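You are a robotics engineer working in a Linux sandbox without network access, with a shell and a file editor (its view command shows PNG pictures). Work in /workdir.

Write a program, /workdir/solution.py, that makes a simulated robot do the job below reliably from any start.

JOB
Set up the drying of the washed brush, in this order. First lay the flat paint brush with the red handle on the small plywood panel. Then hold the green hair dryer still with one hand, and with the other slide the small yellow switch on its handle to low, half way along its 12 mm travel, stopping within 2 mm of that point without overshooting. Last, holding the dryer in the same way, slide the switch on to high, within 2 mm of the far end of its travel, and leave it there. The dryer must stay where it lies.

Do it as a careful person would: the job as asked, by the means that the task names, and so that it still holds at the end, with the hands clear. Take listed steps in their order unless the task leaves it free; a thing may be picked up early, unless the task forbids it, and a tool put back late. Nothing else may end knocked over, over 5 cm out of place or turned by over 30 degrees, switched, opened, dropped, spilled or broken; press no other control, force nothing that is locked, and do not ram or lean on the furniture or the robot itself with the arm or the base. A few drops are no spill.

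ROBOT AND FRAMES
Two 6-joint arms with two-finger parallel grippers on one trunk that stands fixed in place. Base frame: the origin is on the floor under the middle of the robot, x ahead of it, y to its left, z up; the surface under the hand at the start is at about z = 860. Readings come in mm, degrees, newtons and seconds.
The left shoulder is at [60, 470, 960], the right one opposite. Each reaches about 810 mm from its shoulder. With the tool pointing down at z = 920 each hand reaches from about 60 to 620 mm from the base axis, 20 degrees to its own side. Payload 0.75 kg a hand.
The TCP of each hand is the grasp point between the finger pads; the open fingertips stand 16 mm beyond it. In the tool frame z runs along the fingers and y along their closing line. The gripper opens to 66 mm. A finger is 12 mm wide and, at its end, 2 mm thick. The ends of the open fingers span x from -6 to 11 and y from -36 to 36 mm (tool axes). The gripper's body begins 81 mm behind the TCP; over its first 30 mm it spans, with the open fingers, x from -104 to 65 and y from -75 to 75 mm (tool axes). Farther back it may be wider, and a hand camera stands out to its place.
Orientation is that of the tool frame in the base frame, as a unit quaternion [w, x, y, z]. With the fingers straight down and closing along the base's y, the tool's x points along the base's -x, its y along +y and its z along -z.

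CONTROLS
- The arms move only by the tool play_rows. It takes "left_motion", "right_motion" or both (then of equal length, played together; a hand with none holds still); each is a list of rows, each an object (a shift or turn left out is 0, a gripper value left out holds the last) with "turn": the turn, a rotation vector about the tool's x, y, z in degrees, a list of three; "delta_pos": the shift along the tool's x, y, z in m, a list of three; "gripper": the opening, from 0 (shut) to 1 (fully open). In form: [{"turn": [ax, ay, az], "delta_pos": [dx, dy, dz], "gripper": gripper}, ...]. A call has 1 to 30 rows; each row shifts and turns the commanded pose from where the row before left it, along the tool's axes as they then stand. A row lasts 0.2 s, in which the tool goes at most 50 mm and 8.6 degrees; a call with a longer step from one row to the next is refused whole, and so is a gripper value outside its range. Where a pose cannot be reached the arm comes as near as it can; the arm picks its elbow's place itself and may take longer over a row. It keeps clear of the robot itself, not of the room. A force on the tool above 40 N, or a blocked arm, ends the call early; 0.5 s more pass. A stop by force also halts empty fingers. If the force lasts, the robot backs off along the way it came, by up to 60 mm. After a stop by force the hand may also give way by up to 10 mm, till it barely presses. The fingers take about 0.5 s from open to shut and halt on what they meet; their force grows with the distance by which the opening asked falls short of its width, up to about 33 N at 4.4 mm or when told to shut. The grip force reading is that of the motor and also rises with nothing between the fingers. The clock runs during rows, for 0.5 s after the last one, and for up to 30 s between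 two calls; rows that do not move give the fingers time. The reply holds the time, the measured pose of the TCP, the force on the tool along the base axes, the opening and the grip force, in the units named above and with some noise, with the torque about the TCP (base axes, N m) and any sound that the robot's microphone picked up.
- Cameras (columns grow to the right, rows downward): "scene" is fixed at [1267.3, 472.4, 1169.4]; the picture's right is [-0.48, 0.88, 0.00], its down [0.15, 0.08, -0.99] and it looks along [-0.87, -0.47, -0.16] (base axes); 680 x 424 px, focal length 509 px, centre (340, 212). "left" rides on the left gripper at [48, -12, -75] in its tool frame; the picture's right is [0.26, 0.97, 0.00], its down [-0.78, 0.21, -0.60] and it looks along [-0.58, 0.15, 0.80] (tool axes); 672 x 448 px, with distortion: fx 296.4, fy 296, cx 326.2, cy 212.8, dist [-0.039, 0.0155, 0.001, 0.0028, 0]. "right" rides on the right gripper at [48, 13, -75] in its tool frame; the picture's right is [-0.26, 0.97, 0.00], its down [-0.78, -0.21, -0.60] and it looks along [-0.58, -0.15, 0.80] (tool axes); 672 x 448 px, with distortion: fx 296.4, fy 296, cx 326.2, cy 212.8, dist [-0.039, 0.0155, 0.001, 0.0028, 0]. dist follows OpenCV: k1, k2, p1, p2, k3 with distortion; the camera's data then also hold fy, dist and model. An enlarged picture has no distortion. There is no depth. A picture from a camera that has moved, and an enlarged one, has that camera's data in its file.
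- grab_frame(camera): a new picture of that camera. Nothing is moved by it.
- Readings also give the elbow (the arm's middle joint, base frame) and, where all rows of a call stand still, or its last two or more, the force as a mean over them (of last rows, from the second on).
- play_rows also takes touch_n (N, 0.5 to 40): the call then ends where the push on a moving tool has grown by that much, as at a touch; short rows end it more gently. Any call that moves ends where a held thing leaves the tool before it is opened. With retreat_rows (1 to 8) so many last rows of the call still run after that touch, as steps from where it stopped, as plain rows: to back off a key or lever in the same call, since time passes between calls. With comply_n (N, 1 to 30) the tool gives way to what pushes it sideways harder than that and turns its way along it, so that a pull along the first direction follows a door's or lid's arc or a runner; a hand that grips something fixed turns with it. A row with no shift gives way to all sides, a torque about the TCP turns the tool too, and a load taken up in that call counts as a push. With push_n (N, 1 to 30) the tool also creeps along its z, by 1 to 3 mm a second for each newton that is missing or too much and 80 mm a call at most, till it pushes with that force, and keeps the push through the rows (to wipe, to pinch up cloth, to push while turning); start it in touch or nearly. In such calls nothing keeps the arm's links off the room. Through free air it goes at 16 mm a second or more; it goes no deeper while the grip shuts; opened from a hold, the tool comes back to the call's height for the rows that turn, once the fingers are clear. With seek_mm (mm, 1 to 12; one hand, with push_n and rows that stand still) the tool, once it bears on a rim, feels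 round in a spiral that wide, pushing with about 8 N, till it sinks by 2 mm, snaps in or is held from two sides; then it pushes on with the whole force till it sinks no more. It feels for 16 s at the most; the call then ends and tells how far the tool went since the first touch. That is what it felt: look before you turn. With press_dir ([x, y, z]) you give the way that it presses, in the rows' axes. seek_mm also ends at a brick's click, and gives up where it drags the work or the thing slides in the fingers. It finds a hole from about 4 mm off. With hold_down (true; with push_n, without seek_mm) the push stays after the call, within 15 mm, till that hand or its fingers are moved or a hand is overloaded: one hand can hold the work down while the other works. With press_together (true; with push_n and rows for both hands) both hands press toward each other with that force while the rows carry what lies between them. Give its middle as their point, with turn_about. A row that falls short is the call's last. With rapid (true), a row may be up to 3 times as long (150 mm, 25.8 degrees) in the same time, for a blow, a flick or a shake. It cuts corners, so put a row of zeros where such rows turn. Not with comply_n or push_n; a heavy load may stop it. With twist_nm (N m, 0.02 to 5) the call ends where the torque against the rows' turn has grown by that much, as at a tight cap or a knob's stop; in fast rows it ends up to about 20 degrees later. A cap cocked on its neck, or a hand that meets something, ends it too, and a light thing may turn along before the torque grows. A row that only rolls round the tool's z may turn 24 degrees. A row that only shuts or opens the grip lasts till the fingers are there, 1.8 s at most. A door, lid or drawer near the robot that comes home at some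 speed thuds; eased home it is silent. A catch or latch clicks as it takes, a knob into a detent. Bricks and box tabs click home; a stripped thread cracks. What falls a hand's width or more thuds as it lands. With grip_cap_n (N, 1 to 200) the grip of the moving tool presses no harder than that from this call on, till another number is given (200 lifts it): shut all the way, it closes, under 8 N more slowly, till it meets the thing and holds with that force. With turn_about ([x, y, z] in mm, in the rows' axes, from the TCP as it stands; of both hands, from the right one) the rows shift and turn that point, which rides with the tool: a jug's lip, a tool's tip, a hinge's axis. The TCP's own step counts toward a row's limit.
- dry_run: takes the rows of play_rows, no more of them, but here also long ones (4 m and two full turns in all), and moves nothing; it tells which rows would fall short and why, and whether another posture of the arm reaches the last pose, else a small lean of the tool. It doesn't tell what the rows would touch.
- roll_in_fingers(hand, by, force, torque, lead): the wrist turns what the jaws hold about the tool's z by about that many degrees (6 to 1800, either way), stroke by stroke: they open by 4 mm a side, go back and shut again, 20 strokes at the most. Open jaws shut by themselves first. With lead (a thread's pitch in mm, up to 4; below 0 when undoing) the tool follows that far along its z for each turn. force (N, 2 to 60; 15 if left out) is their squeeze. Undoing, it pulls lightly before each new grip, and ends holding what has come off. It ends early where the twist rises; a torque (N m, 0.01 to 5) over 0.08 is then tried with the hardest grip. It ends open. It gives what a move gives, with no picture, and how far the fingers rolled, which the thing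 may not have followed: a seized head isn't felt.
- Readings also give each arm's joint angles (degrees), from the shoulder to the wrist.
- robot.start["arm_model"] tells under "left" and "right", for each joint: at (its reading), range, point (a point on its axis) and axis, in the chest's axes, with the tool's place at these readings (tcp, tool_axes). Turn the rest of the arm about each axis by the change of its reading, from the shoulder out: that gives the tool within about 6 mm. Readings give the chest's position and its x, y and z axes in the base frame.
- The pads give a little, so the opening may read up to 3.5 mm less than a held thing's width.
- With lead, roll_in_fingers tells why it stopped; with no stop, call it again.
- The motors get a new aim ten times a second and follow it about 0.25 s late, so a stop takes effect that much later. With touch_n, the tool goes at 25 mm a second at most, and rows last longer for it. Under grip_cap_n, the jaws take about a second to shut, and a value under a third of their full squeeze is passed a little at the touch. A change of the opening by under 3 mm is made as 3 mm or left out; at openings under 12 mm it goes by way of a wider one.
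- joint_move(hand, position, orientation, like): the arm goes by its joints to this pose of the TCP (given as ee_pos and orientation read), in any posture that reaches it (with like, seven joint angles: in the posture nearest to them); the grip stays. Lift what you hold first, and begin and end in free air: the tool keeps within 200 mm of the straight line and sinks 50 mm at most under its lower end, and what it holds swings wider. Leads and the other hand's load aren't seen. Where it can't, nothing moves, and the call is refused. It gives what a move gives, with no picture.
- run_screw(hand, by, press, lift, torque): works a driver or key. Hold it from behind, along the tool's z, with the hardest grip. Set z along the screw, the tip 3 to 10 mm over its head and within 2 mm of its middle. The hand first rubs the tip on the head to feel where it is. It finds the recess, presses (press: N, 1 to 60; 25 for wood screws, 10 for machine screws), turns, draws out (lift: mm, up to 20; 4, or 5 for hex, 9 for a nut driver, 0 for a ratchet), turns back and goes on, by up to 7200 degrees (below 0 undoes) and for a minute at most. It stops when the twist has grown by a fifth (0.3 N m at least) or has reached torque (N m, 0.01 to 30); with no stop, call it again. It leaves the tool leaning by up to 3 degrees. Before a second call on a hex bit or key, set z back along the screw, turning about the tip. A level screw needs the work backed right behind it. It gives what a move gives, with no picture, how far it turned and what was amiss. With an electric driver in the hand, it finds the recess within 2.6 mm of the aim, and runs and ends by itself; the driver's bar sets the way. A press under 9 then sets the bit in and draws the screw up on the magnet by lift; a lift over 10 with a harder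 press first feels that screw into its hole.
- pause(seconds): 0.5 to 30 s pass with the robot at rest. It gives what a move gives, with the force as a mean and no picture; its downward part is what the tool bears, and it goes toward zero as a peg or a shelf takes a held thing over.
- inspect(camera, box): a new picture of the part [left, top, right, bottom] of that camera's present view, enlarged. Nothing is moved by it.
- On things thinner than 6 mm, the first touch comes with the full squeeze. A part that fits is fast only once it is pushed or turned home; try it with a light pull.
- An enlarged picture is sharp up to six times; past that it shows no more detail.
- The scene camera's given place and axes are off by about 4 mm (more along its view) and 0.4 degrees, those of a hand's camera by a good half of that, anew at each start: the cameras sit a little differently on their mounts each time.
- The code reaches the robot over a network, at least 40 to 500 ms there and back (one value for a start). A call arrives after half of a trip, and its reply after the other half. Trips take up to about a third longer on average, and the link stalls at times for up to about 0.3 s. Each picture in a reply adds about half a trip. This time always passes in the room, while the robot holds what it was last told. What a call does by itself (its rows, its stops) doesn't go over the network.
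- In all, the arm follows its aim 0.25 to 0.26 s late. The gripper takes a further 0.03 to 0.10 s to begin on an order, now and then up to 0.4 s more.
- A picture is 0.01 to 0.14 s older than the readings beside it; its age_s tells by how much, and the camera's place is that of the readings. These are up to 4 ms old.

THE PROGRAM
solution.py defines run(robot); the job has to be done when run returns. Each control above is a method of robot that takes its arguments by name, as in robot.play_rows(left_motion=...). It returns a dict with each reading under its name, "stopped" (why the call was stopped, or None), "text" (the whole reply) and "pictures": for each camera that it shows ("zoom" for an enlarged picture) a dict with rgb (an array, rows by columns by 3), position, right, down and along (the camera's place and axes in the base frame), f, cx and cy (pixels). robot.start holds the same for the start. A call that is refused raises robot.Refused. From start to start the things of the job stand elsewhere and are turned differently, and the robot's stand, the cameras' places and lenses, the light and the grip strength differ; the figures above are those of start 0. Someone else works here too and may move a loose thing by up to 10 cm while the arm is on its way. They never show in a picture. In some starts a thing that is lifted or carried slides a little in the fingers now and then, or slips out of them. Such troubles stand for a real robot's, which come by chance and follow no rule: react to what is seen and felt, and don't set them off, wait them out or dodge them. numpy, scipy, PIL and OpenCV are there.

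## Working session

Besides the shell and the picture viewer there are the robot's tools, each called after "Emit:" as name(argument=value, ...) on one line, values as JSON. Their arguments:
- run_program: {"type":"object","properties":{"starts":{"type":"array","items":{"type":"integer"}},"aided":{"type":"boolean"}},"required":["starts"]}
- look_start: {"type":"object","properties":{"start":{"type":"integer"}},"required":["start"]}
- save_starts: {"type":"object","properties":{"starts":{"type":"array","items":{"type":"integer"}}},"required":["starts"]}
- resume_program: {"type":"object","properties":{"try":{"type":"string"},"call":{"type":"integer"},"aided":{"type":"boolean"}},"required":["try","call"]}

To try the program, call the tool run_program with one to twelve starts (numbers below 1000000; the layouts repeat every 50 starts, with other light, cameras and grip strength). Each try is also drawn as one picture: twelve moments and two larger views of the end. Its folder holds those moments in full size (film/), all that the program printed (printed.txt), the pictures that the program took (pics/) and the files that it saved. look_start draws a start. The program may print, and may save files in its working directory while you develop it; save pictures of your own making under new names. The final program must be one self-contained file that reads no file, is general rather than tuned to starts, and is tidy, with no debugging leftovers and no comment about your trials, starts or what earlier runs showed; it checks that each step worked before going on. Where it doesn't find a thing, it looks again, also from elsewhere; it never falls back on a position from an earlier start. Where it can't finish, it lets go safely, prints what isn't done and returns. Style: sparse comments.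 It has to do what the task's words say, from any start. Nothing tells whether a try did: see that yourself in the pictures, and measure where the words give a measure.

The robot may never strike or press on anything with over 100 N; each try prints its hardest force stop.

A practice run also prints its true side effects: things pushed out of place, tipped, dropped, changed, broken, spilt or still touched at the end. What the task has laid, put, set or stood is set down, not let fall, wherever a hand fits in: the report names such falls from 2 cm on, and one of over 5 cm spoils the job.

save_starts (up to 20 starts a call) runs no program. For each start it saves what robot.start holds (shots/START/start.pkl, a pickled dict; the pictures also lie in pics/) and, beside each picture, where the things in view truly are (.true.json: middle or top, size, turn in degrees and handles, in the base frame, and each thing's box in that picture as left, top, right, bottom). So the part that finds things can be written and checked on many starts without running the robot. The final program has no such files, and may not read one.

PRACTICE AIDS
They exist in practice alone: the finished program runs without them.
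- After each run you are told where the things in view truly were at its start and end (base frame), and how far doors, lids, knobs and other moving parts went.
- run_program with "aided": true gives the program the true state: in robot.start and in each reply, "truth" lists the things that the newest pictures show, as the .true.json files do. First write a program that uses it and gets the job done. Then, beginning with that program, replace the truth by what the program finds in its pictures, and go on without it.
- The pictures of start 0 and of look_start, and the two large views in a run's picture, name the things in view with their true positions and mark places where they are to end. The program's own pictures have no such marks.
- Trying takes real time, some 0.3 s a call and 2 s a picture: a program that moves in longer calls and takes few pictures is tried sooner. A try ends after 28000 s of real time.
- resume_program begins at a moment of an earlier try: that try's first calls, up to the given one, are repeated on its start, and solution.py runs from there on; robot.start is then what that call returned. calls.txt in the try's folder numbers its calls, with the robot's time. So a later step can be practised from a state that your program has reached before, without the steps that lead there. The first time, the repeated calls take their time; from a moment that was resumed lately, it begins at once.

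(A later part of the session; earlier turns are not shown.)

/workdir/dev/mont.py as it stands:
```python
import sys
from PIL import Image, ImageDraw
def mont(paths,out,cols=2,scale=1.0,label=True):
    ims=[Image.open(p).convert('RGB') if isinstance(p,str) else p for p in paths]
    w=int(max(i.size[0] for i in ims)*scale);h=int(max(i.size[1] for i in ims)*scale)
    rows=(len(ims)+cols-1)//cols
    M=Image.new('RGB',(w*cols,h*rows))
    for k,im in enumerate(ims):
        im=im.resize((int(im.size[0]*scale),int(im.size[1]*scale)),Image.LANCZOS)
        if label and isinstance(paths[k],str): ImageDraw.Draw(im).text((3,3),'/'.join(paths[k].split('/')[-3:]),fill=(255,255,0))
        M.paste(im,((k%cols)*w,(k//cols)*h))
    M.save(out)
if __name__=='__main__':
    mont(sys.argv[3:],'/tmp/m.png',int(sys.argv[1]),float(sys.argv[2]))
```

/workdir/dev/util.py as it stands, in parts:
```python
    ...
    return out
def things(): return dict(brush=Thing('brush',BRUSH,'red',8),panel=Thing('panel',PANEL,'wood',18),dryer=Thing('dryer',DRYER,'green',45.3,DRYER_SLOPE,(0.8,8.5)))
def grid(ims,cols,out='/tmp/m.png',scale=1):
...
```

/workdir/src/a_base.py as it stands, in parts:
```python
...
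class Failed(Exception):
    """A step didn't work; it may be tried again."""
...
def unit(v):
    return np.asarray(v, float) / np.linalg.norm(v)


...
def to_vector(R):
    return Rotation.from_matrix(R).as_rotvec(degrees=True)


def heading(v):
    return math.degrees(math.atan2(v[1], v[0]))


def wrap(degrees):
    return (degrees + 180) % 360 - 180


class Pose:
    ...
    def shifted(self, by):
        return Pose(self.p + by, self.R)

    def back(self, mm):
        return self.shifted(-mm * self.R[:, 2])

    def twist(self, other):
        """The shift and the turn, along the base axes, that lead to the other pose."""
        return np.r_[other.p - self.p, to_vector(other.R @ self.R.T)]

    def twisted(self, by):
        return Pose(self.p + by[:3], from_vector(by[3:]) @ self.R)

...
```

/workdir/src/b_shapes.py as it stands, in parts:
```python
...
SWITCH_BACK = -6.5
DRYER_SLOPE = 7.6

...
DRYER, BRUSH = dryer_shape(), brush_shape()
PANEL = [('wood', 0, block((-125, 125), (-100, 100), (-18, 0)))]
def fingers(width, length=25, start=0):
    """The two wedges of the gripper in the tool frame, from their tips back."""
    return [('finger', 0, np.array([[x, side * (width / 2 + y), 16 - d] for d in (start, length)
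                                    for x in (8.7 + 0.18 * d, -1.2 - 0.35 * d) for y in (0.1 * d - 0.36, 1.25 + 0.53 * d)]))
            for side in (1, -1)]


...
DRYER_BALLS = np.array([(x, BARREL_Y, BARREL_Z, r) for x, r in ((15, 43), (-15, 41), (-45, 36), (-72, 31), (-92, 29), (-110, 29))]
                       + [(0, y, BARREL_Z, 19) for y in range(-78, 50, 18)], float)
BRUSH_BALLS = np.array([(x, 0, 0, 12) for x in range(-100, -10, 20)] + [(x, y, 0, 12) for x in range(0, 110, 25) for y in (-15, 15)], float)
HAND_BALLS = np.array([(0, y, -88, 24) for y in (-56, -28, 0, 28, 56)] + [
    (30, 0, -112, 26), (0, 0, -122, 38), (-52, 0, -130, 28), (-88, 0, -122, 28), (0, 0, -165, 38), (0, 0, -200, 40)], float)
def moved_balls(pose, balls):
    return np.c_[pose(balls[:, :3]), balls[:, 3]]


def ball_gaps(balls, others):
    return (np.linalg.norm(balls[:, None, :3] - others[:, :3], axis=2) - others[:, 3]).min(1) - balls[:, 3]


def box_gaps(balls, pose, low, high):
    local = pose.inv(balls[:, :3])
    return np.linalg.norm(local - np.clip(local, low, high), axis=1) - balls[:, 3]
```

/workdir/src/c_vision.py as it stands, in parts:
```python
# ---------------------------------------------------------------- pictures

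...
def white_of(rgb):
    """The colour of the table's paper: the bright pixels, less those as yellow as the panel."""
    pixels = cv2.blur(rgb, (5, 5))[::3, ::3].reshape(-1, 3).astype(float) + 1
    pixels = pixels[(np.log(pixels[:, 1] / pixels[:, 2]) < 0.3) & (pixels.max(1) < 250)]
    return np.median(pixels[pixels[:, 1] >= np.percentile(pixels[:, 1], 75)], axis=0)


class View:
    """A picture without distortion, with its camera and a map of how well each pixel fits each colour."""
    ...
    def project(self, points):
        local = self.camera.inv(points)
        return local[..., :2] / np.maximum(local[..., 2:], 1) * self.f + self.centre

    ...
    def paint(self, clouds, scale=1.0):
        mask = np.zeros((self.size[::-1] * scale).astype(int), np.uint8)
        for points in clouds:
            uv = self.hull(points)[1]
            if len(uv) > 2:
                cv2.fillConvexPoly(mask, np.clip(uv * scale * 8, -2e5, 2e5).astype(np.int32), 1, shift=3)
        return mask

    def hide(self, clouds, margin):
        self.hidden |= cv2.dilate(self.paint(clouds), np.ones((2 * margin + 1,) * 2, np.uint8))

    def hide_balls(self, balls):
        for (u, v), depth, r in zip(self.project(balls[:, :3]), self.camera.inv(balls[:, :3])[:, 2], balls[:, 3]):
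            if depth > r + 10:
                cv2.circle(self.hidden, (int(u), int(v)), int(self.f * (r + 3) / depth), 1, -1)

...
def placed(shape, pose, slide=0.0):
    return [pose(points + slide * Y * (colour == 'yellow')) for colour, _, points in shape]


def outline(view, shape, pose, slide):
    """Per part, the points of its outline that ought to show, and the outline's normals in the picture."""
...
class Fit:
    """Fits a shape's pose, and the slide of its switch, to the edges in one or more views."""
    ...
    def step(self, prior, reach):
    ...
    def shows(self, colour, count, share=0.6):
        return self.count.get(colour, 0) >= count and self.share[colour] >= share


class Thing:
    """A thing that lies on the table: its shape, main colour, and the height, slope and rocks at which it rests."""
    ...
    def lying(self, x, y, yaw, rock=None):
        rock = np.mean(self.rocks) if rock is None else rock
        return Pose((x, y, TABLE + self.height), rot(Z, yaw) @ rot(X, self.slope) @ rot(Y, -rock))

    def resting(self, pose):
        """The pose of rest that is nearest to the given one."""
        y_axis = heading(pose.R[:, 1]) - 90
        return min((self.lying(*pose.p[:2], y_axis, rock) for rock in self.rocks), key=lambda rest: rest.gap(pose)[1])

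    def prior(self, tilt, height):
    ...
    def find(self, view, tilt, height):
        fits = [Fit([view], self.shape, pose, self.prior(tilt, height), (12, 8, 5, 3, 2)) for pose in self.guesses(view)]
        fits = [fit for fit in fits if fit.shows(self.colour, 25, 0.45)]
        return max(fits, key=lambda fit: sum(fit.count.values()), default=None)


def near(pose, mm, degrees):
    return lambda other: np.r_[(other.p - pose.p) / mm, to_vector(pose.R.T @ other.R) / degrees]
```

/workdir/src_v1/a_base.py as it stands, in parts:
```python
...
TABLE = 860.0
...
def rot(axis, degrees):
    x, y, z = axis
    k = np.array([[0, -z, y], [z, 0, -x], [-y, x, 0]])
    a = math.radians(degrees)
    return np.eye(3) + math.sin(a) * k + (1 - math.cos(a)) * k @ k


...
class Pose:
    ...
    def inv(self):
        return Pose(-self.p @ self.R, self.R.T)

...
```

```bash
cd /workdir; sed -i 's/^DRYER_SLOPE = 7.6/DRYER_SLOPE = 7.9/' src/b_shapes.py; sed -i "s/45.3,DRYER_SLOPE,(0.8,8.5)/45.8,DRYER_SLOPE,(0.3,8.4)/" dev/util.py
cat > src/d_arm.py <<'E'
# ---------------------------------------------------------------- arms

UPPER_ARM, FOREARM, HAND = math.hypot(60, 300), 300.0, 200.0
ELBOW_OFFSET = math.degrees(math.atan2(60, 300))
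LOWEST, HIGHEST = np.array([-170, -100, 22, -170, -100, -170]), np.array([170, 69, 170, 170, 122, 170])
OPEN = 66.0
DOWN = rot(X, 180)
FINGER_BALLS = 8
STILL = {'delta_pos': [0, 0, 0]}


class Link:
    """The robot, with its newest readings."""

    def __init__(self, robot):
        self.robot, self.last = robot, robot.start

    def call(self, name, **arguments):
        try:
            reply = getattr(self.robot, name)(**arguments)
        except self.robot.Refused as refusal:
            raise Failed(f'{name} was refused: {refusal}')
        if 'left_ee_pos' in reply:
            self.last = reply
        return reply

    def picture(self, camera, box=None):
        if box is None:
            return self.call('grab_frame', camera=camera)['pictures'][camera]
        return self.call('inspect', camera=camera, box=box)['pictures']['zoom']


class Arm:
    """Poses and joints are true ones: the readings plus joint offsets that are learnt from what the camera sees."""

    def __init__(self, link, name):
        self.link, self.name = link, name
        self.side = 1 if name == 'left' else -1
        self.shoulder = np.array(link.last['chest position']) + [60, 470 * self.side, 0]
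        self.offsets, self.doubt = np.zeros(6), np.diag([1.3, 1.2, 1.5, 3, 2.2, 2]) ** 2
        self.aim = self.reading
        picture = link.last['pictures'][name]
        self.white = white_of(picture['rgb'])
        self.wide = View(picture, self.white)
        self.lens = self.reading.inv @ self.wide.camera
        self.mount, self.backdrop, self.calibrated = np.zeros(3), 0 * picture['rgb'], False
        self.calibrate(picture)
        self.other = None

    def read(self, key):
        return self.link.last[f'{self.name}_{key}']

    @property
    def reading(self):
        return Pose(self.read('ee_pos'), Rotation.from_quat(np.roll(self.read('orientation'), -1)).as_matrix())

    @property
    def joints(self):
        return np.delete(self.read('joint angles'), 2) * [-self.side, 1, 1, -self.side, 1, -self.side] + self.offsets

    @property
    def pose(self):
        return self.tool(self.joints) @ self.tool(self.joints - self.offsets).inv @ self.reading

    @property
    def width(self):
        return self.read('gripper_width')

    def links(self, q):
        base = rot(Z, q[0])
        elbow = self.shoulder + UPPER_ARM * (base @ rot(Y, q[1] + ELBOW_OFFSET))[:, 2]
        forearm = base @ rot(Y, q[1] + q[2])
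        wrist = elbow + FOREARM * forearm[:, 2]
        R = forearm @ rot(Z, q[3]) @ rot(Y, q[4]) @ rot(Z, q[5])
        return elbow, wrist, Pose(wrist + HAND * R[:, 2], R)

    def tool(self, q):
        return self.links(q)[2]

    def balls(self, q=None, width=None):
        """The fingers' balls come first, the tips' at the very front."""
        elbow, wrist, tool = self.links(self.joints if q is None else q)
        half = (self.width if width is None else width) / 2
        own = [(x, side * (half + y), z, r) for x, y, z, r in ((3.5, 1.5, 11, 6), (3, 5, -3, 9), (2, 9, -22, 14), (2, 15, -50, 22))
               for side in (1, -1)] + [(54, -12 * self.side, -84, 21)]
        forearm = np.c_[np.linspace(wrist, elbow, 6)[1:], np.full(5, 38)]
        return np.vstack([moved_balls(tool, np.vstack([own, HAND_BALLS])), forearm])

    def solve(self, pose, roll=0.0):
        """Joint angles for a pose with the elbow up and the forearm's roll near the given one; None out of reach."""
        w = pose.back(HAND).p - self.shoulder
        d = np.linalg.norm(w)
        if not 100 < d < UPPER_ARM + FOREARM:
            return None
        lean = math.degrees(math.atan2(math.hypot(w[0], w[1]), w[2]))
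        a = math.degrees(math.acos((UPPER_ARM ** 2 + d * d - FOREARM ** 2) / (2 * UPPER_ARM * d)))
        b = math.degrees(math.acos((FOREARM ** 2 + d * d - UPPER_ARM ** 2) / (2 * FOREARM * d)))
        M = (rot(Z, heading(w)) @ rot(Y, lean + b)).T @ pose.R
        wrist = [heading(M[:2, 2]), math.degrees(math.acos(min(1, max(-1, M[2, 2])))), heading((-M[2, 0], M[2, 1]))]
        if abs(wrap(wrist[0] - roll)) > 120:
            wrist = [wrap(wrist[0] + 180), -wrist[1], wrap(wrist[2] + 180)]
        return np.array([heading(w), lean - a - ELBOW_OFFSET, a + b + ELBOW_OFFSET, *wrist])

    def postures(self, poses):
        """Joint angles for poses that follow one another; None unless all are within reach and limits."""
        found = []
        for pose in poses:
            q = self.solve(pose, found[-1][3] if found else 0)
            if q is None or (q - self.offsets < LOWEST).any() or (q - self.offsets > HIGHEST).any():
                return None
            if found and abs(q - found[-1]).max() > 60:
                return None
            found.append(q)
        return found

    def strain(self, q):
        """Grows near the joints' ends, with the arm stretched out and with the wrist straight."""
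        return float(np.maximum([40 - q[2], q[1] - 60, 25 - abs(q[4]), q[4] - 112, abs(q[5]) - 160], 0).sum()) / 10

    def learn(self, seen, true, doubts):
        """Refines the joint offsets from a thing that was seen at one pose and lies at another; gives the corrected sight."""
        q, held = self.joints, self.pose.inv @ seen
        slope = np.column_stack([seen.twist(self.tool(q + 0.1 * e) @ self.tool(q).inv @ seen) / 0.1 for e in np.eye(6)])
        self.doubt = self.doubt + 0.3 ** 2 * np.eye(6)
        gain = self.doubt @ slope.T @ np.linalg.inv(slope @ self.doubt @ slope.T + np.diag(doubts) ** 2)
        self.offsets = self.offsets + gain @ seen.twist(true)
        self.doubt = self.doubt - gain @ slope @ self.doubt
        return self.pose @ held

    def play(self, poses):
        """Leads the commanded pose through poses that are given as they would be read."""
        for i in range(0, len(poses), 30):
            part = poses[i:i + 30]
            steps = [a.inv @ b for a, b in zip([self.aim] + part, part)]
            rows = [{'delta_pos': list(step.p / 1000), 'turn': list(to_vector(step.R))} for step in steps]
            stopped = self.link.call('play_rows', **{self.name + '_motion': rows})['stopped']
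            self.aim = self.reading if stopped else part[-1]
            if stopped:
                raise Failed(f'the {self.name} arm was stopped: {stopped}')

    def swing(self, postures):
        q0, path = self.solve(self.aim, self.joints[3]), []
        if q0 is None:
            q0 = self.joints - self.offsets
        for q1 in np.array(postures) - self.offsets:
            for n in itertools.count(1):
                part = [path[-1] if path else self.aim] + [self.tool(q) for q in np.linspace(q0, q1, n + 1)[1:]]
                if n > 90 or all(np.less(a.gap(b), (30, 8)).all() for a, b in zip(part, part[1:])):
                    break
            q0, path = q1, path + part[1:]
        self.play(path + path[-1:])

    def nudge(self, shift, turn=(0, 0, 0), pace=15):
        by = np.r_[shift, turn]
        n = math.ceil(max(np.linalg.norm(shift) / pace, np.linalg.norm(turn) / 4, 1))
        self.play([self.aim.twisted(by * k / n) for k in range(1, n + 1)])

    def settle(self, goal, mm=1.5, tries=5):
        """Adds to the command what the tool lacks of the goal, till it is there."""
        for _ in range(tries):
            miss = self.pose.twist(goal)
            if np.linalg.norm(miss[:3]) < mm and np.linalg.norm(miss[3:]) < 1.5:
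                break
            self.nudge(miss[:3], miss[3:])

    def lower(self, most, overdrive):
        """Goes down in small steps till the tool stays behind its command by the overdrive; tells whether it did."""
        start, lags = self.pose, []
        for _ in range(math.ceil((most + overdrive) / 2) + 6):
            lags.append(self.reading.p[2] - self.aim.p[2])
            if len(lags) > 1 and lags[-1] - min(lags) >= overdrive:
                return True
            if start.p[2] - self.pose.p[2] > most:
                break
            self.nudge(np.r_[0.4 * (start.p - self.pose.p)[:2], -2])
        return False

    def jaws(self, mm, force=200):
        rows = [{'gripper': mm / OPEN}, STILL, STILL, STILL]
        self.link.call('play_rows', **{self.name + '_motion': rows}, grip_cap_n=force)

    def see(self, around=None):
        """The hand camera's view, enlarged on some points if these are given."""
        box = None
        if around is not None:
            self.wide.camera = self.pose @ self.lens.shifted(self.mount)
            box = self.wide.box(around, 6)
        picture = self.link.picture(self.name, box)
        if box is None:
            self.calibrate(picture)
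        view = View(picture, self.white, self.pose @ Pose(self.mount) @ self.reading.inv)
        view.hide(placed(fingers(self.width, 62), self.pose), int(1 + view.f / 100))
        view.hide_balls(self.other.balls())
        return view

    def calibrate(self, picture):
        """Finds how the camera sits on its mount from the open fingertips, against the brightest of all backgrounds."""
        if self.calibrated or self.width < OPEN - 0.5:
            return
        self.backdrop = np.maximum(self.backdrop, picture['rgb'])
        view = View({**picture, 'rgb': self.backdrop}, self.white)
        pose = self.reading
        for reaches in ((8, 5, 3), (2, 1, 1)):
            view.hidden = view.paint(placed(fingers(OPEN, 62, 22), pose))
            fit = Fit([view], fingers(OPEN), pose, near(self.reading, 4, 0.05), reaches)
            pose = fit.pose
        if fit.shows('finger', 30, 0.5):
            self.mount = -self.reading.inv(pose.p)
        self.calibrated = fit.shows('finger', 60, 0.9)


E
cat > src/e_room.py <<'E'
# ---------------------------------------------------------------- finding things and moving among them

class Robot:
    def __init__(self, robot):
        self.link = Link(robot)
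        self.left, self.right = Arm(self.link, 'left'), Arm(self.link, 'right')
        self.left.other, self.right.other = self.right, self.left
        self.white = white_of(robot.start['pictures']['scene']['rgb'])
        self.brush = Thing('brush', BRUSH, 'red', 8)
        self.panel = Thing('panel', PANEL, 'wood', 18)
        self.dryer = Thing('dryer', DRYER, 'green', 45.8, DRYER_SLOPE, (0.3, 8.4))

    def room(self, balls, touching=()):
        """The least gap between an arm's balls and the room; the fingers may touch what is named."""
        gaps = {'table': balls[:, 2] - balls[:, 3] - TABLE,
                'far corner': box_gaps(balls, Pose(), (560, 390, 0), (2000, 2000, TABLE + 200))}
        if self.dryer.pose:
            gaps['dryer'] = ball_gaps(balls, moved_balls(self.dryer.pose, DRYER_BALLS))
        if self.panel.pose:
            gaps['panel'] = box_gaps(balls, self.panel.pose, (-125, -100, -18), (125, 100, 0))
        return min(gap[FINGER_BALLS * (name in touching):].min() for name, gap in gaps.items())

    def go(self, arm, goal, load=None):
        """Swings to a posture, raising the arm on the way as far as it takes to keep clear. A load is balls in the tool frame."""
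        others = arm.other.balls()

        def gap(q):
            balls = arm.balls(q)
            if load is not None:
                balls = np.vstack([balls, moved_balls(arm.tool(q), load)])
            return min(self.room(balls), ball_gaps(balls, others).min())

        start, routes = arm.joints, []
        ends = gap(start), gap(goal)
        for first, last in sorted(itertools.product((0, 4, 8, 14, 22, 32), repeat=2), key=sum):
            route = [start, start - first * np.eye(6)[1], goal - last * np.eye(6)[1], goal]
            path = np.vstack([np.linspace(a, b, 2 + int(abs(a - b).max() / 5)) for a, b in zip(route, route[1:])])
            away = [abs(path - end).max(1) for end in (start, goal)]
            need = np.minimum(35, np.minimum(ends[0] + 1.5 * away[0], ends[1] + 1.5 * away[1]))
            routes.append((min(gap(q) - least for q, least in zip(path, need)), route))
            if routes[-1][0] > -2:
                break
        spare, route = max(routes, key=lambda r: r[0])
        if spare < -20:
            raise Failed(f'there is no clear way for the {arm.name} arm')
        arm.swing([q for q, before in zip(route[1:], route) if (q != before).any()])

    def park(self, arm):
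        goal = arm.solve(Pose((330, 470 * arm.side, TABLE + 240), rot(Y, 180)))
        if abs(arm.joints - goal)[:5].max() > 8:
            self.go(arm, np.r_[goal[:5], np.clip(arm.joints[5], -160, 160)])

    def hover(self, arm, point, distance, tried=()):
        """Brings the point into the part of the hand camera's picture that the fingers leave free."""
        ray, others, options = unit(arm.lens.R @ [0, -0.33, 1]), arm.other.balls(), []
        for lean, yaw in itertools.product((-20, 0, 15, 30, 45, 60), range(0, 360, 30)):
            R = rot(Z, heading(point - arm.shoulder)) @ rot(Y, -lean) @ rot(Z, yaw) @ DOWN
            for q in arm.postures([Pose(point - R @ (arm.lens.p + distance * ray), R)]) or ():
                balls = arm.balls(q)
                if min(self.room(balls), ball_gaps(balls, others).min()) > 40 and all((R @ ray) @ way < 0.94 for way in tried):
                    options.append((arm.strain(q) + 6 * (R @ ray)[2] + abs(q - arm.joints).max() / 150, q, R @ ray))
        if not options:
            raise Failed(f'the {arm.name} hand has no view of {point.round()}')
        _, q, way = min(options, key=lambda option: option[0])
        self.go(arm, q)
        return way

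    def overview(self):
        view = View(self.link.picture('scene'), self.white)
        for arm in (self.left, self.right):
            view.hide_balls(arm.balls())
        return view

    def spot(self, thing, view=None):
        """Finds a thing roughly: by the scene camera, or else by searching the table with the hands."""
        fit = thing.find(view or self.overview(), 1, 6)
        for arm in (self.right, self.left):
            if fit is None:
                self.park(arm.other)
            for y in (-50, 150, 350, 550):
                if fit is None and arm.width > OPEN - 1:
                    self.hover(arm, np.array([470, y * arm.side, TABLE]), 380)
                    fit = thing.find(arm.see(), 4, 20)
        if fit is None:
            raise Failed(f'the {thing.name} is not to be seen')
        thing.pose = thing.resting(fit.pose)

    def look_at(self, arm, thing, distance):
        """Finds a thing with a hand camera, if need be from several sides."""
        tried = []
        for _ in range(3):
            tried.append(self.hover(arm, thing.pose(thing.middle), distance, tried))
            fit = thing.find(arm.see(), 4, 20)
            if fit:
                return fit
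            self.spot(thing)
        raise Failed(f'the {arm.name} hand does not see the {thing.name}')

    def survey(self, arm, thing, distance):
        """Finds where a thing rests, which also shows how the hand is tilted."""
        seen = self.look_at(arm, thing, distance).pose
        rest = thing.lying(*seen.p[:2], seen.yaw, thing.rock(thing.pose))
        thing.pose = thing.resting(arm.learn(seen, rest, (99, 99, 2.5, 0.7, 0.7, 99)))

    def track(self, arm, thing, seen, mm, degrees):
        """Refines the pose at which the hand sees a thing."""
        fit = Fit([arm.see()], thing.shape, seen, near(seen, mm, degrees), (2 * mm, mm, 4, 2.5, 1.5))
        if not fit.shows(thing.colour, 30):
            raise Failed(f'the {thing.name} is not where the {arm.name} hand saw it')
        return fit.pose


E
python3 - <<'E'
s=open('/workdir/src/c_vision.py').read()
s=s.replace('''    def resting(self, pose):
        """The pose of rest that is nearest to the given one."""
        y_axis = heading(pose.R[:, 1]) - 90
        return min((self.lying(*pose.p[:2], y_axis, rock) for rock in self.rocks), key=lambda rest: rest.gap(pose)[1])
''','''    def rock(self, pose):
        return min(self.rocks, key=lambda rock: abs(math.sin(math.radians(rock)) - pose.R[2, 0]))

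    def resting(self, pose, like=None):
        """The pose of rest that is nearest to the given one, rocked like it or like another."""
        return self.lying(*pose.p[:2], heading(pose.R[:, 1]) - 90, self.rock(like or pose))
''')
open('/workdir/src/c_vision.py','w').write(s)
s=open('/workdir/src/e_room.py').read()
s=s.replace('''        rest = thing.lying(*seen.p[:2], seen.yaw, thing.rock(thing.pose))
        thing.pose = thing.resting(arm.learn(seen, rest, (99, 99, 2.5, 0.7, 0.7, 99)))
''','''        seen = arm.learn(seen, thing.resting(seen, thing.pose), (99, 99, 2.5, 0.7, 0.7, 99))
        thing.pose = thing.resting(seen, thing.pose)
''')
open('/workdir/src/e_room.py','w').write(s)
E
```

```text
(no output)
```

```bash
cd /workdir; python3 - <<'E'
s=open('src/d_arm.py').read()
s=s.replace("        self.other = None\n","        self.other = None\n        self.held = None\n")
s=s.replace('''    def balls(self, q=None, width=None):
        """The fingers' balls come first, the tips' at the very front."""
''','''    def balls(self, q=None, width=None, held=None):
        """The arm's balls, the fingers' first, and those of the brush if its pose in the hand is given."""
''')
s=s.replace('''        return np.vstack([moved_balls(tool, np.vstack([own, HAND_BALLS])), forearm])
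''','''        load = [moved_balls(tool @ held, BRUSH_BALLS)] if held else []
        return np.vstack([moved_balls(tool, np.vstack([own, HAND_BALLS])), forearm] + load)
''')
open('src/d_arm.py','w').write(s)
s=open('src/e_room.py').read()
s=s.replace('''    def go(self, arm, goal, load=None):
        """Swings to a posture, raising the arm on the way as far as it takes to keep clear. A load is balls in the tool frame."""
        others = arm.other.balls()

        def gap(q):
            balls = arm.balls(q)
            if load is not None:
                balls = np.vstack([balls, moved_balls(arm.tool(q), load)])
''','''    def go(self, arm, goal):
        """Swings to a posture, raising the arm on the way as far as it takes to keep clear."""
        others = arm.other.balls(held=arm.other.held)

        def gap(q):
            balls = arm.balls(q, held=arm.held)
''')
open('src/e_room.py','w').write(s)
E
cat > src/f_brush.py <<'E'
# ---------------------------------------------------------------- the brush

ENDS = {'handle': (-76, 0, 28.5), 'ferrule': (36, 180, 50.5)}  # place along the brush, the camera's heading, width
LEANS = (25, 18, 32, 10, 2, -10)


def brush_grip(end, lean):
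    """The tool in the brush's frame, leaning away from the other end, with its fingertips level with the underside."""
    x, facing, _ = ENDS[end]
    R = rot(Z, facing) @ rot(Y, -lean) @ DOWN
    return Pose((x, 0, 5 * abs(R[2, 0]) - 8) - R @ (3.7, 0, 16), R)


def way_in(pose, backs=(90, 30, 0)):
    return [pose.back(mm) for mm in backs]


class BrushJob:
    def __init__(self, robot):
        self.robot, self.brush, self.panel = robot, robot.brush, robot.panel
        self.left, self.right = robot.left, robot.right
        self.end = None

    def run(self):
        robot = self.robot
        for _ in range(10):
            try:
                if self.right.held:
                    self.hand_over()
                if self.left.held:
                    self.set_down()
                if self.is_laid():
                    return
                self.pick()
            except Failed as trouble:
                print(f'Brush: {trouble}.')
                self.recover()
        raise Failed('the brush could not be brought to the panel')

    def recover(self):
        for arm in (self.left, self.right):
            if arm.held and arm.width < 8:
                arm.held = None
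            if not arm.held:
                self.robot.withdraw(arm)

    def is_laid(self):
        """Looks where the brush is, and if that is on the panel, looks closely."""
        robot = self.robot
        robot.spot(self.brush)
        if np.linalg.norm(self.brush.pose.p - self.panel.pose.p) > 160:
            return False
        robot.park(self.right)
        robot.survey(self.left, self.panel, 380)
        self.brush.pose = self.brush.resting(self.panel.pose)
        lies = self.panel.pose.inv @ robot.look_at(self.left, self.brush, 300).pose
        self.brush.pose = self.panel.pose @ lies
        corners = lies([(-105, 0, 0), (105, 22, 0), (105, -22, 0)])
        return (abs(corners - (0, 0, 8)) < (128, 103, 14)).all()

    def grips(self, arm, seen):
        """Ways to take the brush, best first."""
        options = []
        for end, lean, turn in itertools.product(ENDS, LEANS, (0, -8, 8)):
            grip = brush_grip(end, lean).twisted([0, 0, 0, 0, 0, turn])
            postures = arm.postures(way_in(seen @ grip))
            if postures:
                gap = min(self.robot.room(arm.balls(q, ENDS[end][2] + 20), ('table', 'panel')) for q in postures)
                cost = (max(map(arm.strain, postures)) + abs(lean - 22) / 8 + abs(turn) / 3 + max(0, 30 - gap) / 6
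                        + (end == 'ferrule'))
                if gap > 6:
                    options.append((cost, end, grip, postures[0]))
        return sorted(options, key=lambda option: option[0])

    def pick(self):
        robot = self.robot
        arm = self.left if self.grips(self.left, self.brush.pose) else self.right
        robot.park(arm.other)
        seen = self.brush.pose = robot.look_at(arm, self.brush, 260).pose
        for _, end, grip, start in self.grips(arm, seen):
            if self.placings(grip.inv) if arm is self.left else self.meeting(end, grip.inv):
                break
        else:
            raise Failed(f'the {arm.name} hand has no way to take the brush')
        robot.go(arm, start)
        for back in (90, 25):
            arm.settle((seen @ grip).back(back), 3)
            seen = robot.track(arm, self.brush, seen, 5, 1.5)
        arm.jaws(min(OPEN, ENDS[end][2] + 20))
        arm.settle((seen @ grip).shifted(20 * Z), 2)
        arm.settle((seen @ grip).shifted(10 * Z))
        if arm.lower(16, 3):
            arm.nudge(3 * Z)
        self.take(arm, end, seen)
        arm.nudge(40 * Z, pace=10)
        self.check(arm)

    def take(self, arm, end, seen):
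        arm.jaws(0)
        if not -6 < arm.width - ENDS[end][2] < 3:
            raise Failed(f'the {arm.name} hand has missed the {end}')
        self.end, arm.held = end, arm.pose.inv @ seen

    def check(self, arm):
        if arm.width < 8:
            raise Failed(f'the brush has slipped out of the {arm.name} hand')

    def meeting(self, end, held):
        """The lowest place at which the left hand can take the other end: postures of both arms, and that grip."""
        robot, left, right = self.robot, self.left, self.right
        other = next(name for name in ENDS if name != end)
        for z in range(45, 160, 15):
            options = []
            for x, y, turn in itertools.product((380, 430, 480), (-60, 0, 60, 120), (-20, 0, 20)):
                brush = Pose((x, y, TABLE + z), rot(Z, 90 + ENDS[end][1] + turn))
                giving = right.postures([brush @ held.inv, (brush @ held.inv).back(60)])
                if not giving or robot.room(right.balls(giving[0], OPEN, held)) < 25:
                    continue
                for lean in (22, 28, 34):
                    grip = brush_grip(other, lean)
                    taking = left.postures(way_in(brush @ grip, (110, 50, 0)))
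                    if taking:
                        balls = left.balls(taking[-1], OPEN)
                        apart = ball_gaps(balls, right.balls(giving[0], OPEN)).min()
                        if robot.room(balls) > 25 and apart > 22:
                            cost = max(map(left.strain, taking)) + max(map(right.strain, giving)) + max(0, 40 - apart) / 6
                            options.append((cost + lean / 12 + abs(x - 430) / 100, giving[0], taking[0], other, grip))
            best = min(options, key=lambda option: option[0], default=None)
            if best and best[0] < 3 + z / 40:
                break
        return best and best[1:]

    def hand_over(self):
        robot, left, right = self.robot, self.left, self.right
        plan = self.meeting(self.end, right.held)
        if plan is None:
            raise Failed('there is no place for the hands to meet')
        giving, taking, end, grip = plan
        robot.go(right, giving)
        right.settle(right.tool(giving), 4, 2)
        self.check(right)
        robot.go(left, taking)
        seen = robot.track(left, self.brush, right.pose @ right.held, 12, 4)
        for back in (70, 30):
            left.settle((seen @ grip).back(back), 3)
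            seen = robot.track(left, self.brush, seen, 5, 2)
        self.check(right)
        left.settle((seen @ grip).back(-3), tries=7)
        self.take(left, end, seen)
        right.held = None
        robot.withdraw(right)
        robot.park(right)
        self.check(left)

    def placings(self, held):
        """Poses of the left hand that lay the brush in the middle of the panel, best first."""
        options = []
        for facing, turn in itertools.product((0, 180), range(-36, 37, 12)):
            goal = self.panel.pose @ Pose(8 * Z, rot(Z, facing + turn)) @ held.inv
            postures = self.left.postures([goal.shifted(45 * Z), goal, goal.back(70)])
            if postures:
                gap = min(self.robot.room(self.left.balls(q, OPEN), ('panel',)) for q in postures)
                if gap > 8:
                    cost = max(map(self.left.strain, postures)) + abs(turn) / 20 + max(0, 35 - gap) / 6
                    options.append((cost + abs(postures[0] - self.left.joints).max() / 150, goal, postures[0]))
        return sorted(options, key=lambda option: option[0])

    def set_down(self):
        robot, arm = self.robot, self.left
        for _ in range(3):
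            options = self.placings(arm.held)
            if not options:
                raise Failed('the left hand cannot reach the panel')
            _, goal, start = options[0]
            robot.go(arm, start)
            self.check(arm)
            if not robot.has_moved(self.panel):
                break
        arm.settle(goal.shifted(40 * Z), 4, 2)
        arm.settle(goal.shifted(14 * Z), 3, 2)
        arm.lower(30, 3)
        arm.nudge(2 * Z)
        arm.held = None
        robot.withdraw(arm)
        robot.park(arm)


E
python3 - <<'E'
s=open('/workdir/src/e_room.py').read()
s=s.replace('''    def hover(self''','''    def withdraw(self, arm):
        """Opens the hand and, if it is near anything, draws it back."""
        if arm.width < OPEN - 1:
            arm.jaws(OPEN)
        balls = arm.balls()
        if min(self.room(balls), ball_gaps(balls, arm.other.balls(held=arm.other.held)).min()) < 60:
            arm.nudge(-45 * arm.pose.R[:, 2] + 25 * Z)

    def hover(self''')
s=s.replace('''    def look_at(self''','''    def has_moved(self, thing):
        """Asks the scene camera whether a thing has been moved, and follows it if so."""
        fit = thing.find(self.overview(), 1, 6)
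        if fit is None or np.linalg.norm((fit.pose.p - thing.pose.p)[:2]) < 25:
            return False
        thing.pose = thing.resting(fit.pose)
        return True

    def look_at(self''')
open('/workdir/src/e_room.py','w').write(s)
E
cat > dev/dbg.py <<'E'
import pickle, time
np.set_printoptions(precision=1, suppress=True, linewidth=200)
LOG, TRUTH = [], {}
_call = Link.call
NCALL = [0]
def _logged(self, name, **kw):
    r = _call(self, name, **kw); NCALL[0] += 1
    TRUTH.update({t['name']: t for t in r.get('truth', [])})
    if r.get('stopped'): print('   [stopped]', NCALL[0], r['stopped'], r['text'][:600])
    if 'sound' in r.get('text', '').lower() or 'heard' in r.get('text', '').lower(): print('   [sound]', NCALL[0], [l for l in r['text'].split('\n') if 'sound' in l.lower() or 'heard' in l.lower()])
    if r.get('pictures'):
        pic = dict(list(r['pictures'].values())[0]); pic['jpg'] = cv2.imencode('.jpg', pic.pop('rgb'), [1, 97])[1]
        LOG.append(dict(cam=kw['camera'], zoom=name == 'inspect', pic=pic, state={k: v for k, v in self.last.items() if k not in ('pictures', 'text', 'truth', 'arm_model')}, truth=dict(TRUTH)))
    return r
Link.call = _logged
def true_poses(T):
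    out={}
    if 'paint brush' in T: b=T['paint brush']; out['brush']=Pose(b['centre'],rot(Z,b['yaw']))
    if 'plywood painting panel' in T: b=T['plywood painting panel']; out['panel']=Pose(np.add(b['centre'],[0,0,9]),rot(Z,b['yaw']))
    if 'hair dryer' in T:
        b=T['hair dryer']; rock=0 if b['tilt']<=8 else math.sqrt(b['tilt']**2-7.8**2)
        R=rot(Z,b['yaw'])@rot(X,7.7)@rot(Y,-rock); out['dryer']=Pose(np.array(b['centre'])+R@[41.6,-13,16],R)
    return out
_init = Link.__init__
def _init2(self, robot):
    _init(self, robot); TRUTH.update({t['name']: t for t in robot.start.get('truth', [])})
Link.__init__ = _init2
def _draw(view, shape, fit):
    im = (255 * (np.clip(view.sharp, 0, 255) / 255.) ** 0.75).astype(np.uint8); im[view.hidden > 0] = im[view.hidden > 0] // 2 + np.array([0, 0, 60], np.uint8)
    if fit:
        for c, P, n in outline(view, shape, fit.pose, fit.slide):
            for u in view.project(P): cv2.circle(im, tuple(int(k) for k in u * 8), 6, (255, 0, 255), -1, cv2.LINE_AA, 3)
    return im
NFIT = [0]
def _report(tag, name, view, shape, fit):
    NFIT[0] += 1
    cv2.imwrite('f%03d_%s_%s.jpg' % (NFIT[0], tag, name), _draw(view, shape, fit)[..., ::-1])
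    t = true_poses(TRUTH).get(name)
    if fit is None: print('  f%03d c%d %s %s NONE' % (NFIT[0], NCALL[0], tag, name)); return
    print('  f%03d c%d %s %s' % (NFIT[0], NCALL[0], tag, name), fit.pose.p, '%.1f' % fit.pose.yaw, 'up', np.degrees(fit.pose.R[2, :2]), 'err', t and t.twist(fit.pose), {k: (v, round(fit.share[k], 2)) for k, v in fit.count.items()}, flush=True)
_find = Thing.find
INFIND = [0]
def _find2(self, view, *a):
    INFIND[0] = 1
    try: f = _find(self, view, *a)
    finally: INFIND[0] = 0
    _report('find', self.name, view, self.shape, f); return f
Thing.find = _find2
_fit = Fit.__init__
def _fit2(self, views, shape, *a, **k):
    _fit(self, views, shape, *a, **k)
    name = 'brush' if shape is BRUSH else 'dryer' if shape is DRYER else 'panel' if shape is PANEL else None
    if name and not INFIND[0]: _report('fit', name, views[-1], shape, self)
Fit.__init__ = _fit2
def _trace(cls, name, after=None):
    f = getattr(cls, name)
    def g(self, *a, **k):
        t = time.process_time(); c = NCALL[0]
        r = f(self, *a, **k)
        print(' %s c%d-%d %.1fs' % (name, c, NCALL[0], time.process_time() - t), after(self, r, *a, **k) if after else '', flush=True)
        return r
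    setattr(cls, name, g)
_trace(Arm, 'settle', lambda s, r, goal, *a, **k: f'{s.name} miss {s.pose.twist(goal)} lag {s.aim.twist(s.reading)[:3]}')
_trace(Arm, 'lower', lambda s, r, *a, **k: f'{s.name} {r} tip {s.pose([3.7, 0, 16])} F {s.read("force")}')
_trace(Arm, 'jaws', lambda s, r, *a, **k: f'{s.name} {a} w {s.width} F {s.read("grip_force")}')
_trace(Arm, 'learn', lambda s, r, *a, **k: f'{s.name} {s.offsets} mount {s.mount} {s.calibrated}')
_trace(Robot, 'go', lambda s, r, arm, q: f'{arm.name} {q} miss {arm.pose.twist(arm.tool(q))[:3]} w {arm.width}')
_run = run
def run(robot):
    try: _run(robot)
    finally: pickle.dump(LOG, open('log.pkl', 'wb'))
E
cat > dev/m1.py <<'E'
def run(robot):
    r = Robot(robot)
    view = r.overview()
    for t in (r.dryer, r.panel, r.brush): r.spot(t, view)
    r.park(r.right); r.survey(r.left, r.panel, 380)
    r.park(r.left); r.survey(r.right, r.dryer, 280)
    BrushJob(r).run()
    print('done')
E
cat > build.sh <<'E'
#!/bin/bash
# usage: build.sh main.py [nodbg]
cd /workdir
cat src/a_base.py src/b_shapes.py src/c_vision.py src/d_arm.py src/e_room.py src/f_brush.py $(ls src/g_*.py 2>/dev/null) $1 > solution.py
[ -z "$2" ] && cat dev/dbg.py >> solution.py
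python3 -m py_compile solution.py && wc -l solution.py
E
chmod +x build.sh; ./build.sh dev/m1.py
```

```text
1019 solution.py
```

Emit:
run_program(starts=[0], aided=true)

```text
start 0: the program crashed; ended at 79 s after 69 calls; force stops 0; side effects: none; picture: runs/009_start0/film.png
truly, at the start (base frame, mm): paint brush middle [552.0, -397.0, 868.0], turned -136.0 degrees; plywood painting panel middle [406.0, 245.0, 869.0], turned 85.0 degrees; hair dryer middle [401.0, -119.0, 891.0], turned -140.0 degrees; hair dryer switch middle [358.0, -134.0, 910.0], slid to -0.0 (shut 0.0, open 12.0); hair dryer impeller middle [399.0, -205.0, 900.0], turned to -0.5 degrees (shut 0.0, open 360.0); spray can cap middle [635.0, 500.0, 1034.0], turned -80.0 degrees; black spray can middle [635.0, 500.0, 943.0], turned -80.0 degrees; webbing spray can middle [597.0, 672.0, 929.0], turned -53.0 degrees; spray can cap middle [770.0, 465.0, 1034.0], turned -105.0 degrees; white spray can middle [770.0, 465.0, 943.0], turned -105.0 degrees; grey painted glass shard middle [421.0, 856.0, 865.0], turned -90.0 degrees
truly, at the end (base frame, mm): paint brush middle [552.0, -397.0, 868.0], turned -136.0 degrees; plywood painting panel middle [406.0, 245.0, 869.0], turned 85.0 degrees; hair dryer middle [401.0, -119.0, 891.0], turned -140.0 degrees; hair dryer switch middle [358.0, -134.0, 910.0], slid to -0.0 (shut 0.0, open 12.0); spray can cap middle [635.0, 500.0, 1034.0], turned -80.0 degrees; black spray can middle [635.0, 500.0, 943.0], turned -80.0 degrees; hair dryer cord middle [843.0, -325.0, 869.0]; spray can cap middle [770.0, 465.0, 1034.0], turned -105.0 degrees
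truly, parts that move: hair dryer switch slides from 0 (shut) to 12 (open) mm: -0 at the start, -0 to -0 on the way, -0 at the end; hair dryer impeller turns from 0 (shut) to 360 (open) degrees: -0.5 at the start, -0.5 to -0.5 on the way, -0.5 at the end
  -1. ] {'red': (131, 1.0), 'bristle': (60, 1.0)}
 go c54-55 0.0s right [ -7.9   4.8 108.   26.2  51.9 115.4] miss [ 0.8 -3.1  9.2] w 66.0
 settle c55-56 0.0s right miss [ 0.4  0.7  1.2 -0.2 -0.1 -0.1] lag [ -1.2   2.4 -10.4]
  f029 c57 fit brush [ 550.4 -399.9  870.3] -136.6 up [0.4 0.3] err [-1.6 -2.9  2.3 -0.5  0.1 -0.6] {'red': (23, 1.0), 'bristle': (50, 0.82)}
Brush: the brush is not where the right hand saw it.
  f030 c58 find brush [ 568.9 -382.1  868.1] -135.4 up [-0.5 -0.1] err [16.9 14.9  0.1  0.4 -0.3  0.6] {'red': (38, 1.0), 'bristle': (23, 1.0)}
 go c58-59 0.0s right [ 10.7  18.1  70.3  -0.2  76.6 150.9] miss [ 1.5  3.5 -0.8] w 66.0
  f031 c60 find brush [ 550.7 -400.5  873.9] -137.1 up [-2.   0.1] err [-1.3 -3.5  5.9  1.3 -1.5 -1.1] {'red': (131, 0.98), 'bristle': (59, 0.98)}
 go c60-61 0.0s right [ -8.1   5.2 107.5  26.3  52.5 115.5] miss [-2.4 -0.  10.1] w 66.0
 settle c61-62 0.0s right miss [ 0.1  1.7 -0.6 -0.   0.1  0.3] lag [ 2.3 -1.7 -9.5]
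  f032 c63 fit brush [ 550.5 -400.2  870.1] -136.6 up [ 0.6 -0.2] err [-1.5 -3.2  2.1 -0.2  0.6 -0.6] {'red': (22, 1.0), 'bristle': (49, 0.8)}
Brush: the brush is not where the right hand saw it.
  f033 c64 find brush [ 569.  -382.   868.1] -135.4 up [-0.5 -0.1] err [17.  15.   0.1  0.4 -0.3  0.6] {'red': (38, 1.0), 'bristle': (23, 1.0)}
 go c64-65 0.0s right [ 10.7  18.1  70.3  -0.2  76.6 150.9] miss [ 3.9 -0.9 -3.3] w 66.0
  f034 c66 find brush [ 550.8 -400.4  874.2] -137.0 up [-2.1  0.4] err [-1.2 -3.4  6.2  1.1 -1.8 -1. ] {'red': (134, 1.0), 'bristle': (60, 1.0)}
 go c66-67 0.0s right [ -8.    5.  107.7  26.3  52.2 115.4] miss [-0.1 -0.2  8.2] w 66.0
 settle c67-68 0.0s right miss [-0.4  0.6  0.9 -0.1 -0.  -0.1] lag [ 0.6 -0.4 -9.1]
  f035 c69 fit brush [ 550.5 -400.3  870.4] -136.6 up [0.5 0.1] err [-1.5 -3.3  2.4 -0.4  0.3 -0.6] {'red': (21, 0.95), 'bristle': (45, 0.74)}
Brush: the brush is not where the right hand saw it.
Traceback (most recent call last):
  File "solution.py", line 1018, in run
    try: _run(robot)
         ~~~~^^^^^^^
  File "solution.py", line 947, in run
    BrushJob(r).run()
    ~~~~~~~~~~~~~~~^^
  File "solution.py", line 791, in run
    raise Failed('the brush could not be brought to the panel')
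<run_path>.Failed: the brush could not be brought to the panel
```

```bash
cd /workdir; head -24 runs/009_start0/printed.txt; ls runs/009_start0 | head; cd runs/009_start0; python3 /workdir/dev/mont.py 3 0.9 $(ls f00[1-9]*.jpg | sed -n 3,8p)
```

```text
  f001 c1 find dryer [ 369.3 -128.9  903. ] -139.4 up [1.4 8. ] err [ 9.8  5.3 -2.1 -1.1  0.9  0.6] {'yellow': (9, 0.9), 'plate': (11, 0.65), 'green': (94, 0.66)}
  f002 c1 find panel [377.1 230.1 863.7] 84.2 up [0.6 0.5] err [-28.9 -14.9 -14.3   0.6   0.4  -0.8] {'wood': (76, 0.95)}
  f003 c1 find brush [ 568.6 -382.4  867.9] -135.4 up [-0.5 -0.1] err [16.6 14.6 -0.1  0.4 -0.3  0.6] {'red': (38, 1.0), 'bristle': (22, 0.96)}
 go c1-2 0.0s right [  0.  -16.5  99.8   0.   96.8  28.9] miss [-1.8 -2.3  4. ] w 66.0
 go c2-3 0.0s left [-33.7  -2.7  74.7   0.  108.   33.4] miss [-0.2 -0.3 -0.4] w 66.0
  f004 c4 find panel [418.1 235.  878.8] 83.4 up [-1. -2.] err [ 12.1 -10.    0.8  -1.2  -1.8  -1.6] {'wood': (76, 0.97)}
 learn c4-4 0.0s left [-0.  -0.2 -0.1  0.   2.2  0. ] mount [ 2.4  0.6 -2.1] True
 go c4-5 0.0s left [  0.  -16.5  99.8   0.   96.8  33. ] miss [-3.1 -0.   2. ] w 66.0
 go c5-6 0.0s right [ 46.8  23.   53.5   0.  103.4   1.3] miss [-0.3  0.4 -2.9] w 66.0
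  f005 c7 find dryer [ 357.2 -137.4  905.4] -141.8 up [0.8 7.1] err [-2.2 -3.1  0.3 -0.1  1.  -1.8] {'yellow': (36, 1.0), 'plate': (72, 0.94), 'green': (163, 1.0)}
 learn c7-7 0.0s right [ 0.  -0.  -0.1 -0.8 -0.3 -0. ] mount [-2.8 -0.6  2.4] True
  f006 c8 find brush [ 568.7 -382.4  867.9] -135.4 up [-0.5 -0.1] err [16.7 14.6 -0.1  0.5 -0.3  0.6] {'red': (38, 1.0), 'bristle': (22, 0.96)}
 go c8-9 0.0s right [12.4 29.5 51.3  0.  99.2 32.6] miss [ 1.6 -0.3 -2.8] w 66.0
  f007 c10 find brush [ 552.4 -402.2  872.3] -136.7 up [-0.9  1.7] err [ 0.4 -5.2  4.3 -0.6 -1.8 -0.7] {'red': (146, 1.0), 'bristle': (61, 0.98)}
 go c10-11 0.0s right [ -7.1   5.1 107.2  24.   51.8 116.9] miss [ 0.1 -2.4  9.3] w 66.0
 settle c11-12 0.0s right miss [ 0.2  0.1  0.4 -0.1 -0.1 -0. ] lag [-0.3  2.3 -9.6]
  f008 c13 fit brush [ 550.7 -400.   870. ] -136.5 up [1.2 1.4] err [-1.3 -3.   2.  -1.8 -0.1 -0.5] {'red': (22, 1.0), 'bristle': (47, 0.77)}
Brush: the brush is not where the right hand saw it.
  f009 c14 find brush [ 569.  -382.   868.1] -135.4 up [-0.5 -0.1] err [17.  15.   0.1  0.4 -0.3  0.6] {'red': (38, 1.0), 'bristle': (23, 1.0)}
 go c14-15 0.0s right [ 10.7  18.1  70.3  -0.2  76.6 150.9] miss [ 2.6  1.9 -0.8] w 66.0
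  f010 c16 find brush [ 550.9 -400.2  874. ] -137.1 up [-2.  -0.1] err [-1.1 -3.2  6.   1.5 -1.4 -1.1] {'red': (132, 1.0), 'bristle': (60, 1.0)}
 go c16-17 0.0s right [ -8.2   5.3 107.3  26.4  52.8 115.4] miss [-0.4 -1.5  9.4] w 66.0
 settle c17-18 0.0s right miss [-0.3 -0.2  0.  -0.3  0.2  0. ] lag [ 0.7  1.7 -9.4]
  f011 c19 fit brush [ 550.5 -400.2  870.2] -136.6 up [ 0.3 -0.5] err [-1.5 -3.2  2.2  0.2  0.6 -0.6] {'red': (24, 1.0), 'bristle': (45, 0.74)}
calls.txt
f001_find_dryer.jpg
f002_find_panel.jpg
f003_find_brush.jpg
f004_find_panel.jpg
f005_find_dryer.jpg
f006_find_brush.jpg
f007_find_brush.jpg
f008_fit_brush.jpg
f009_find_brush.jpg
```

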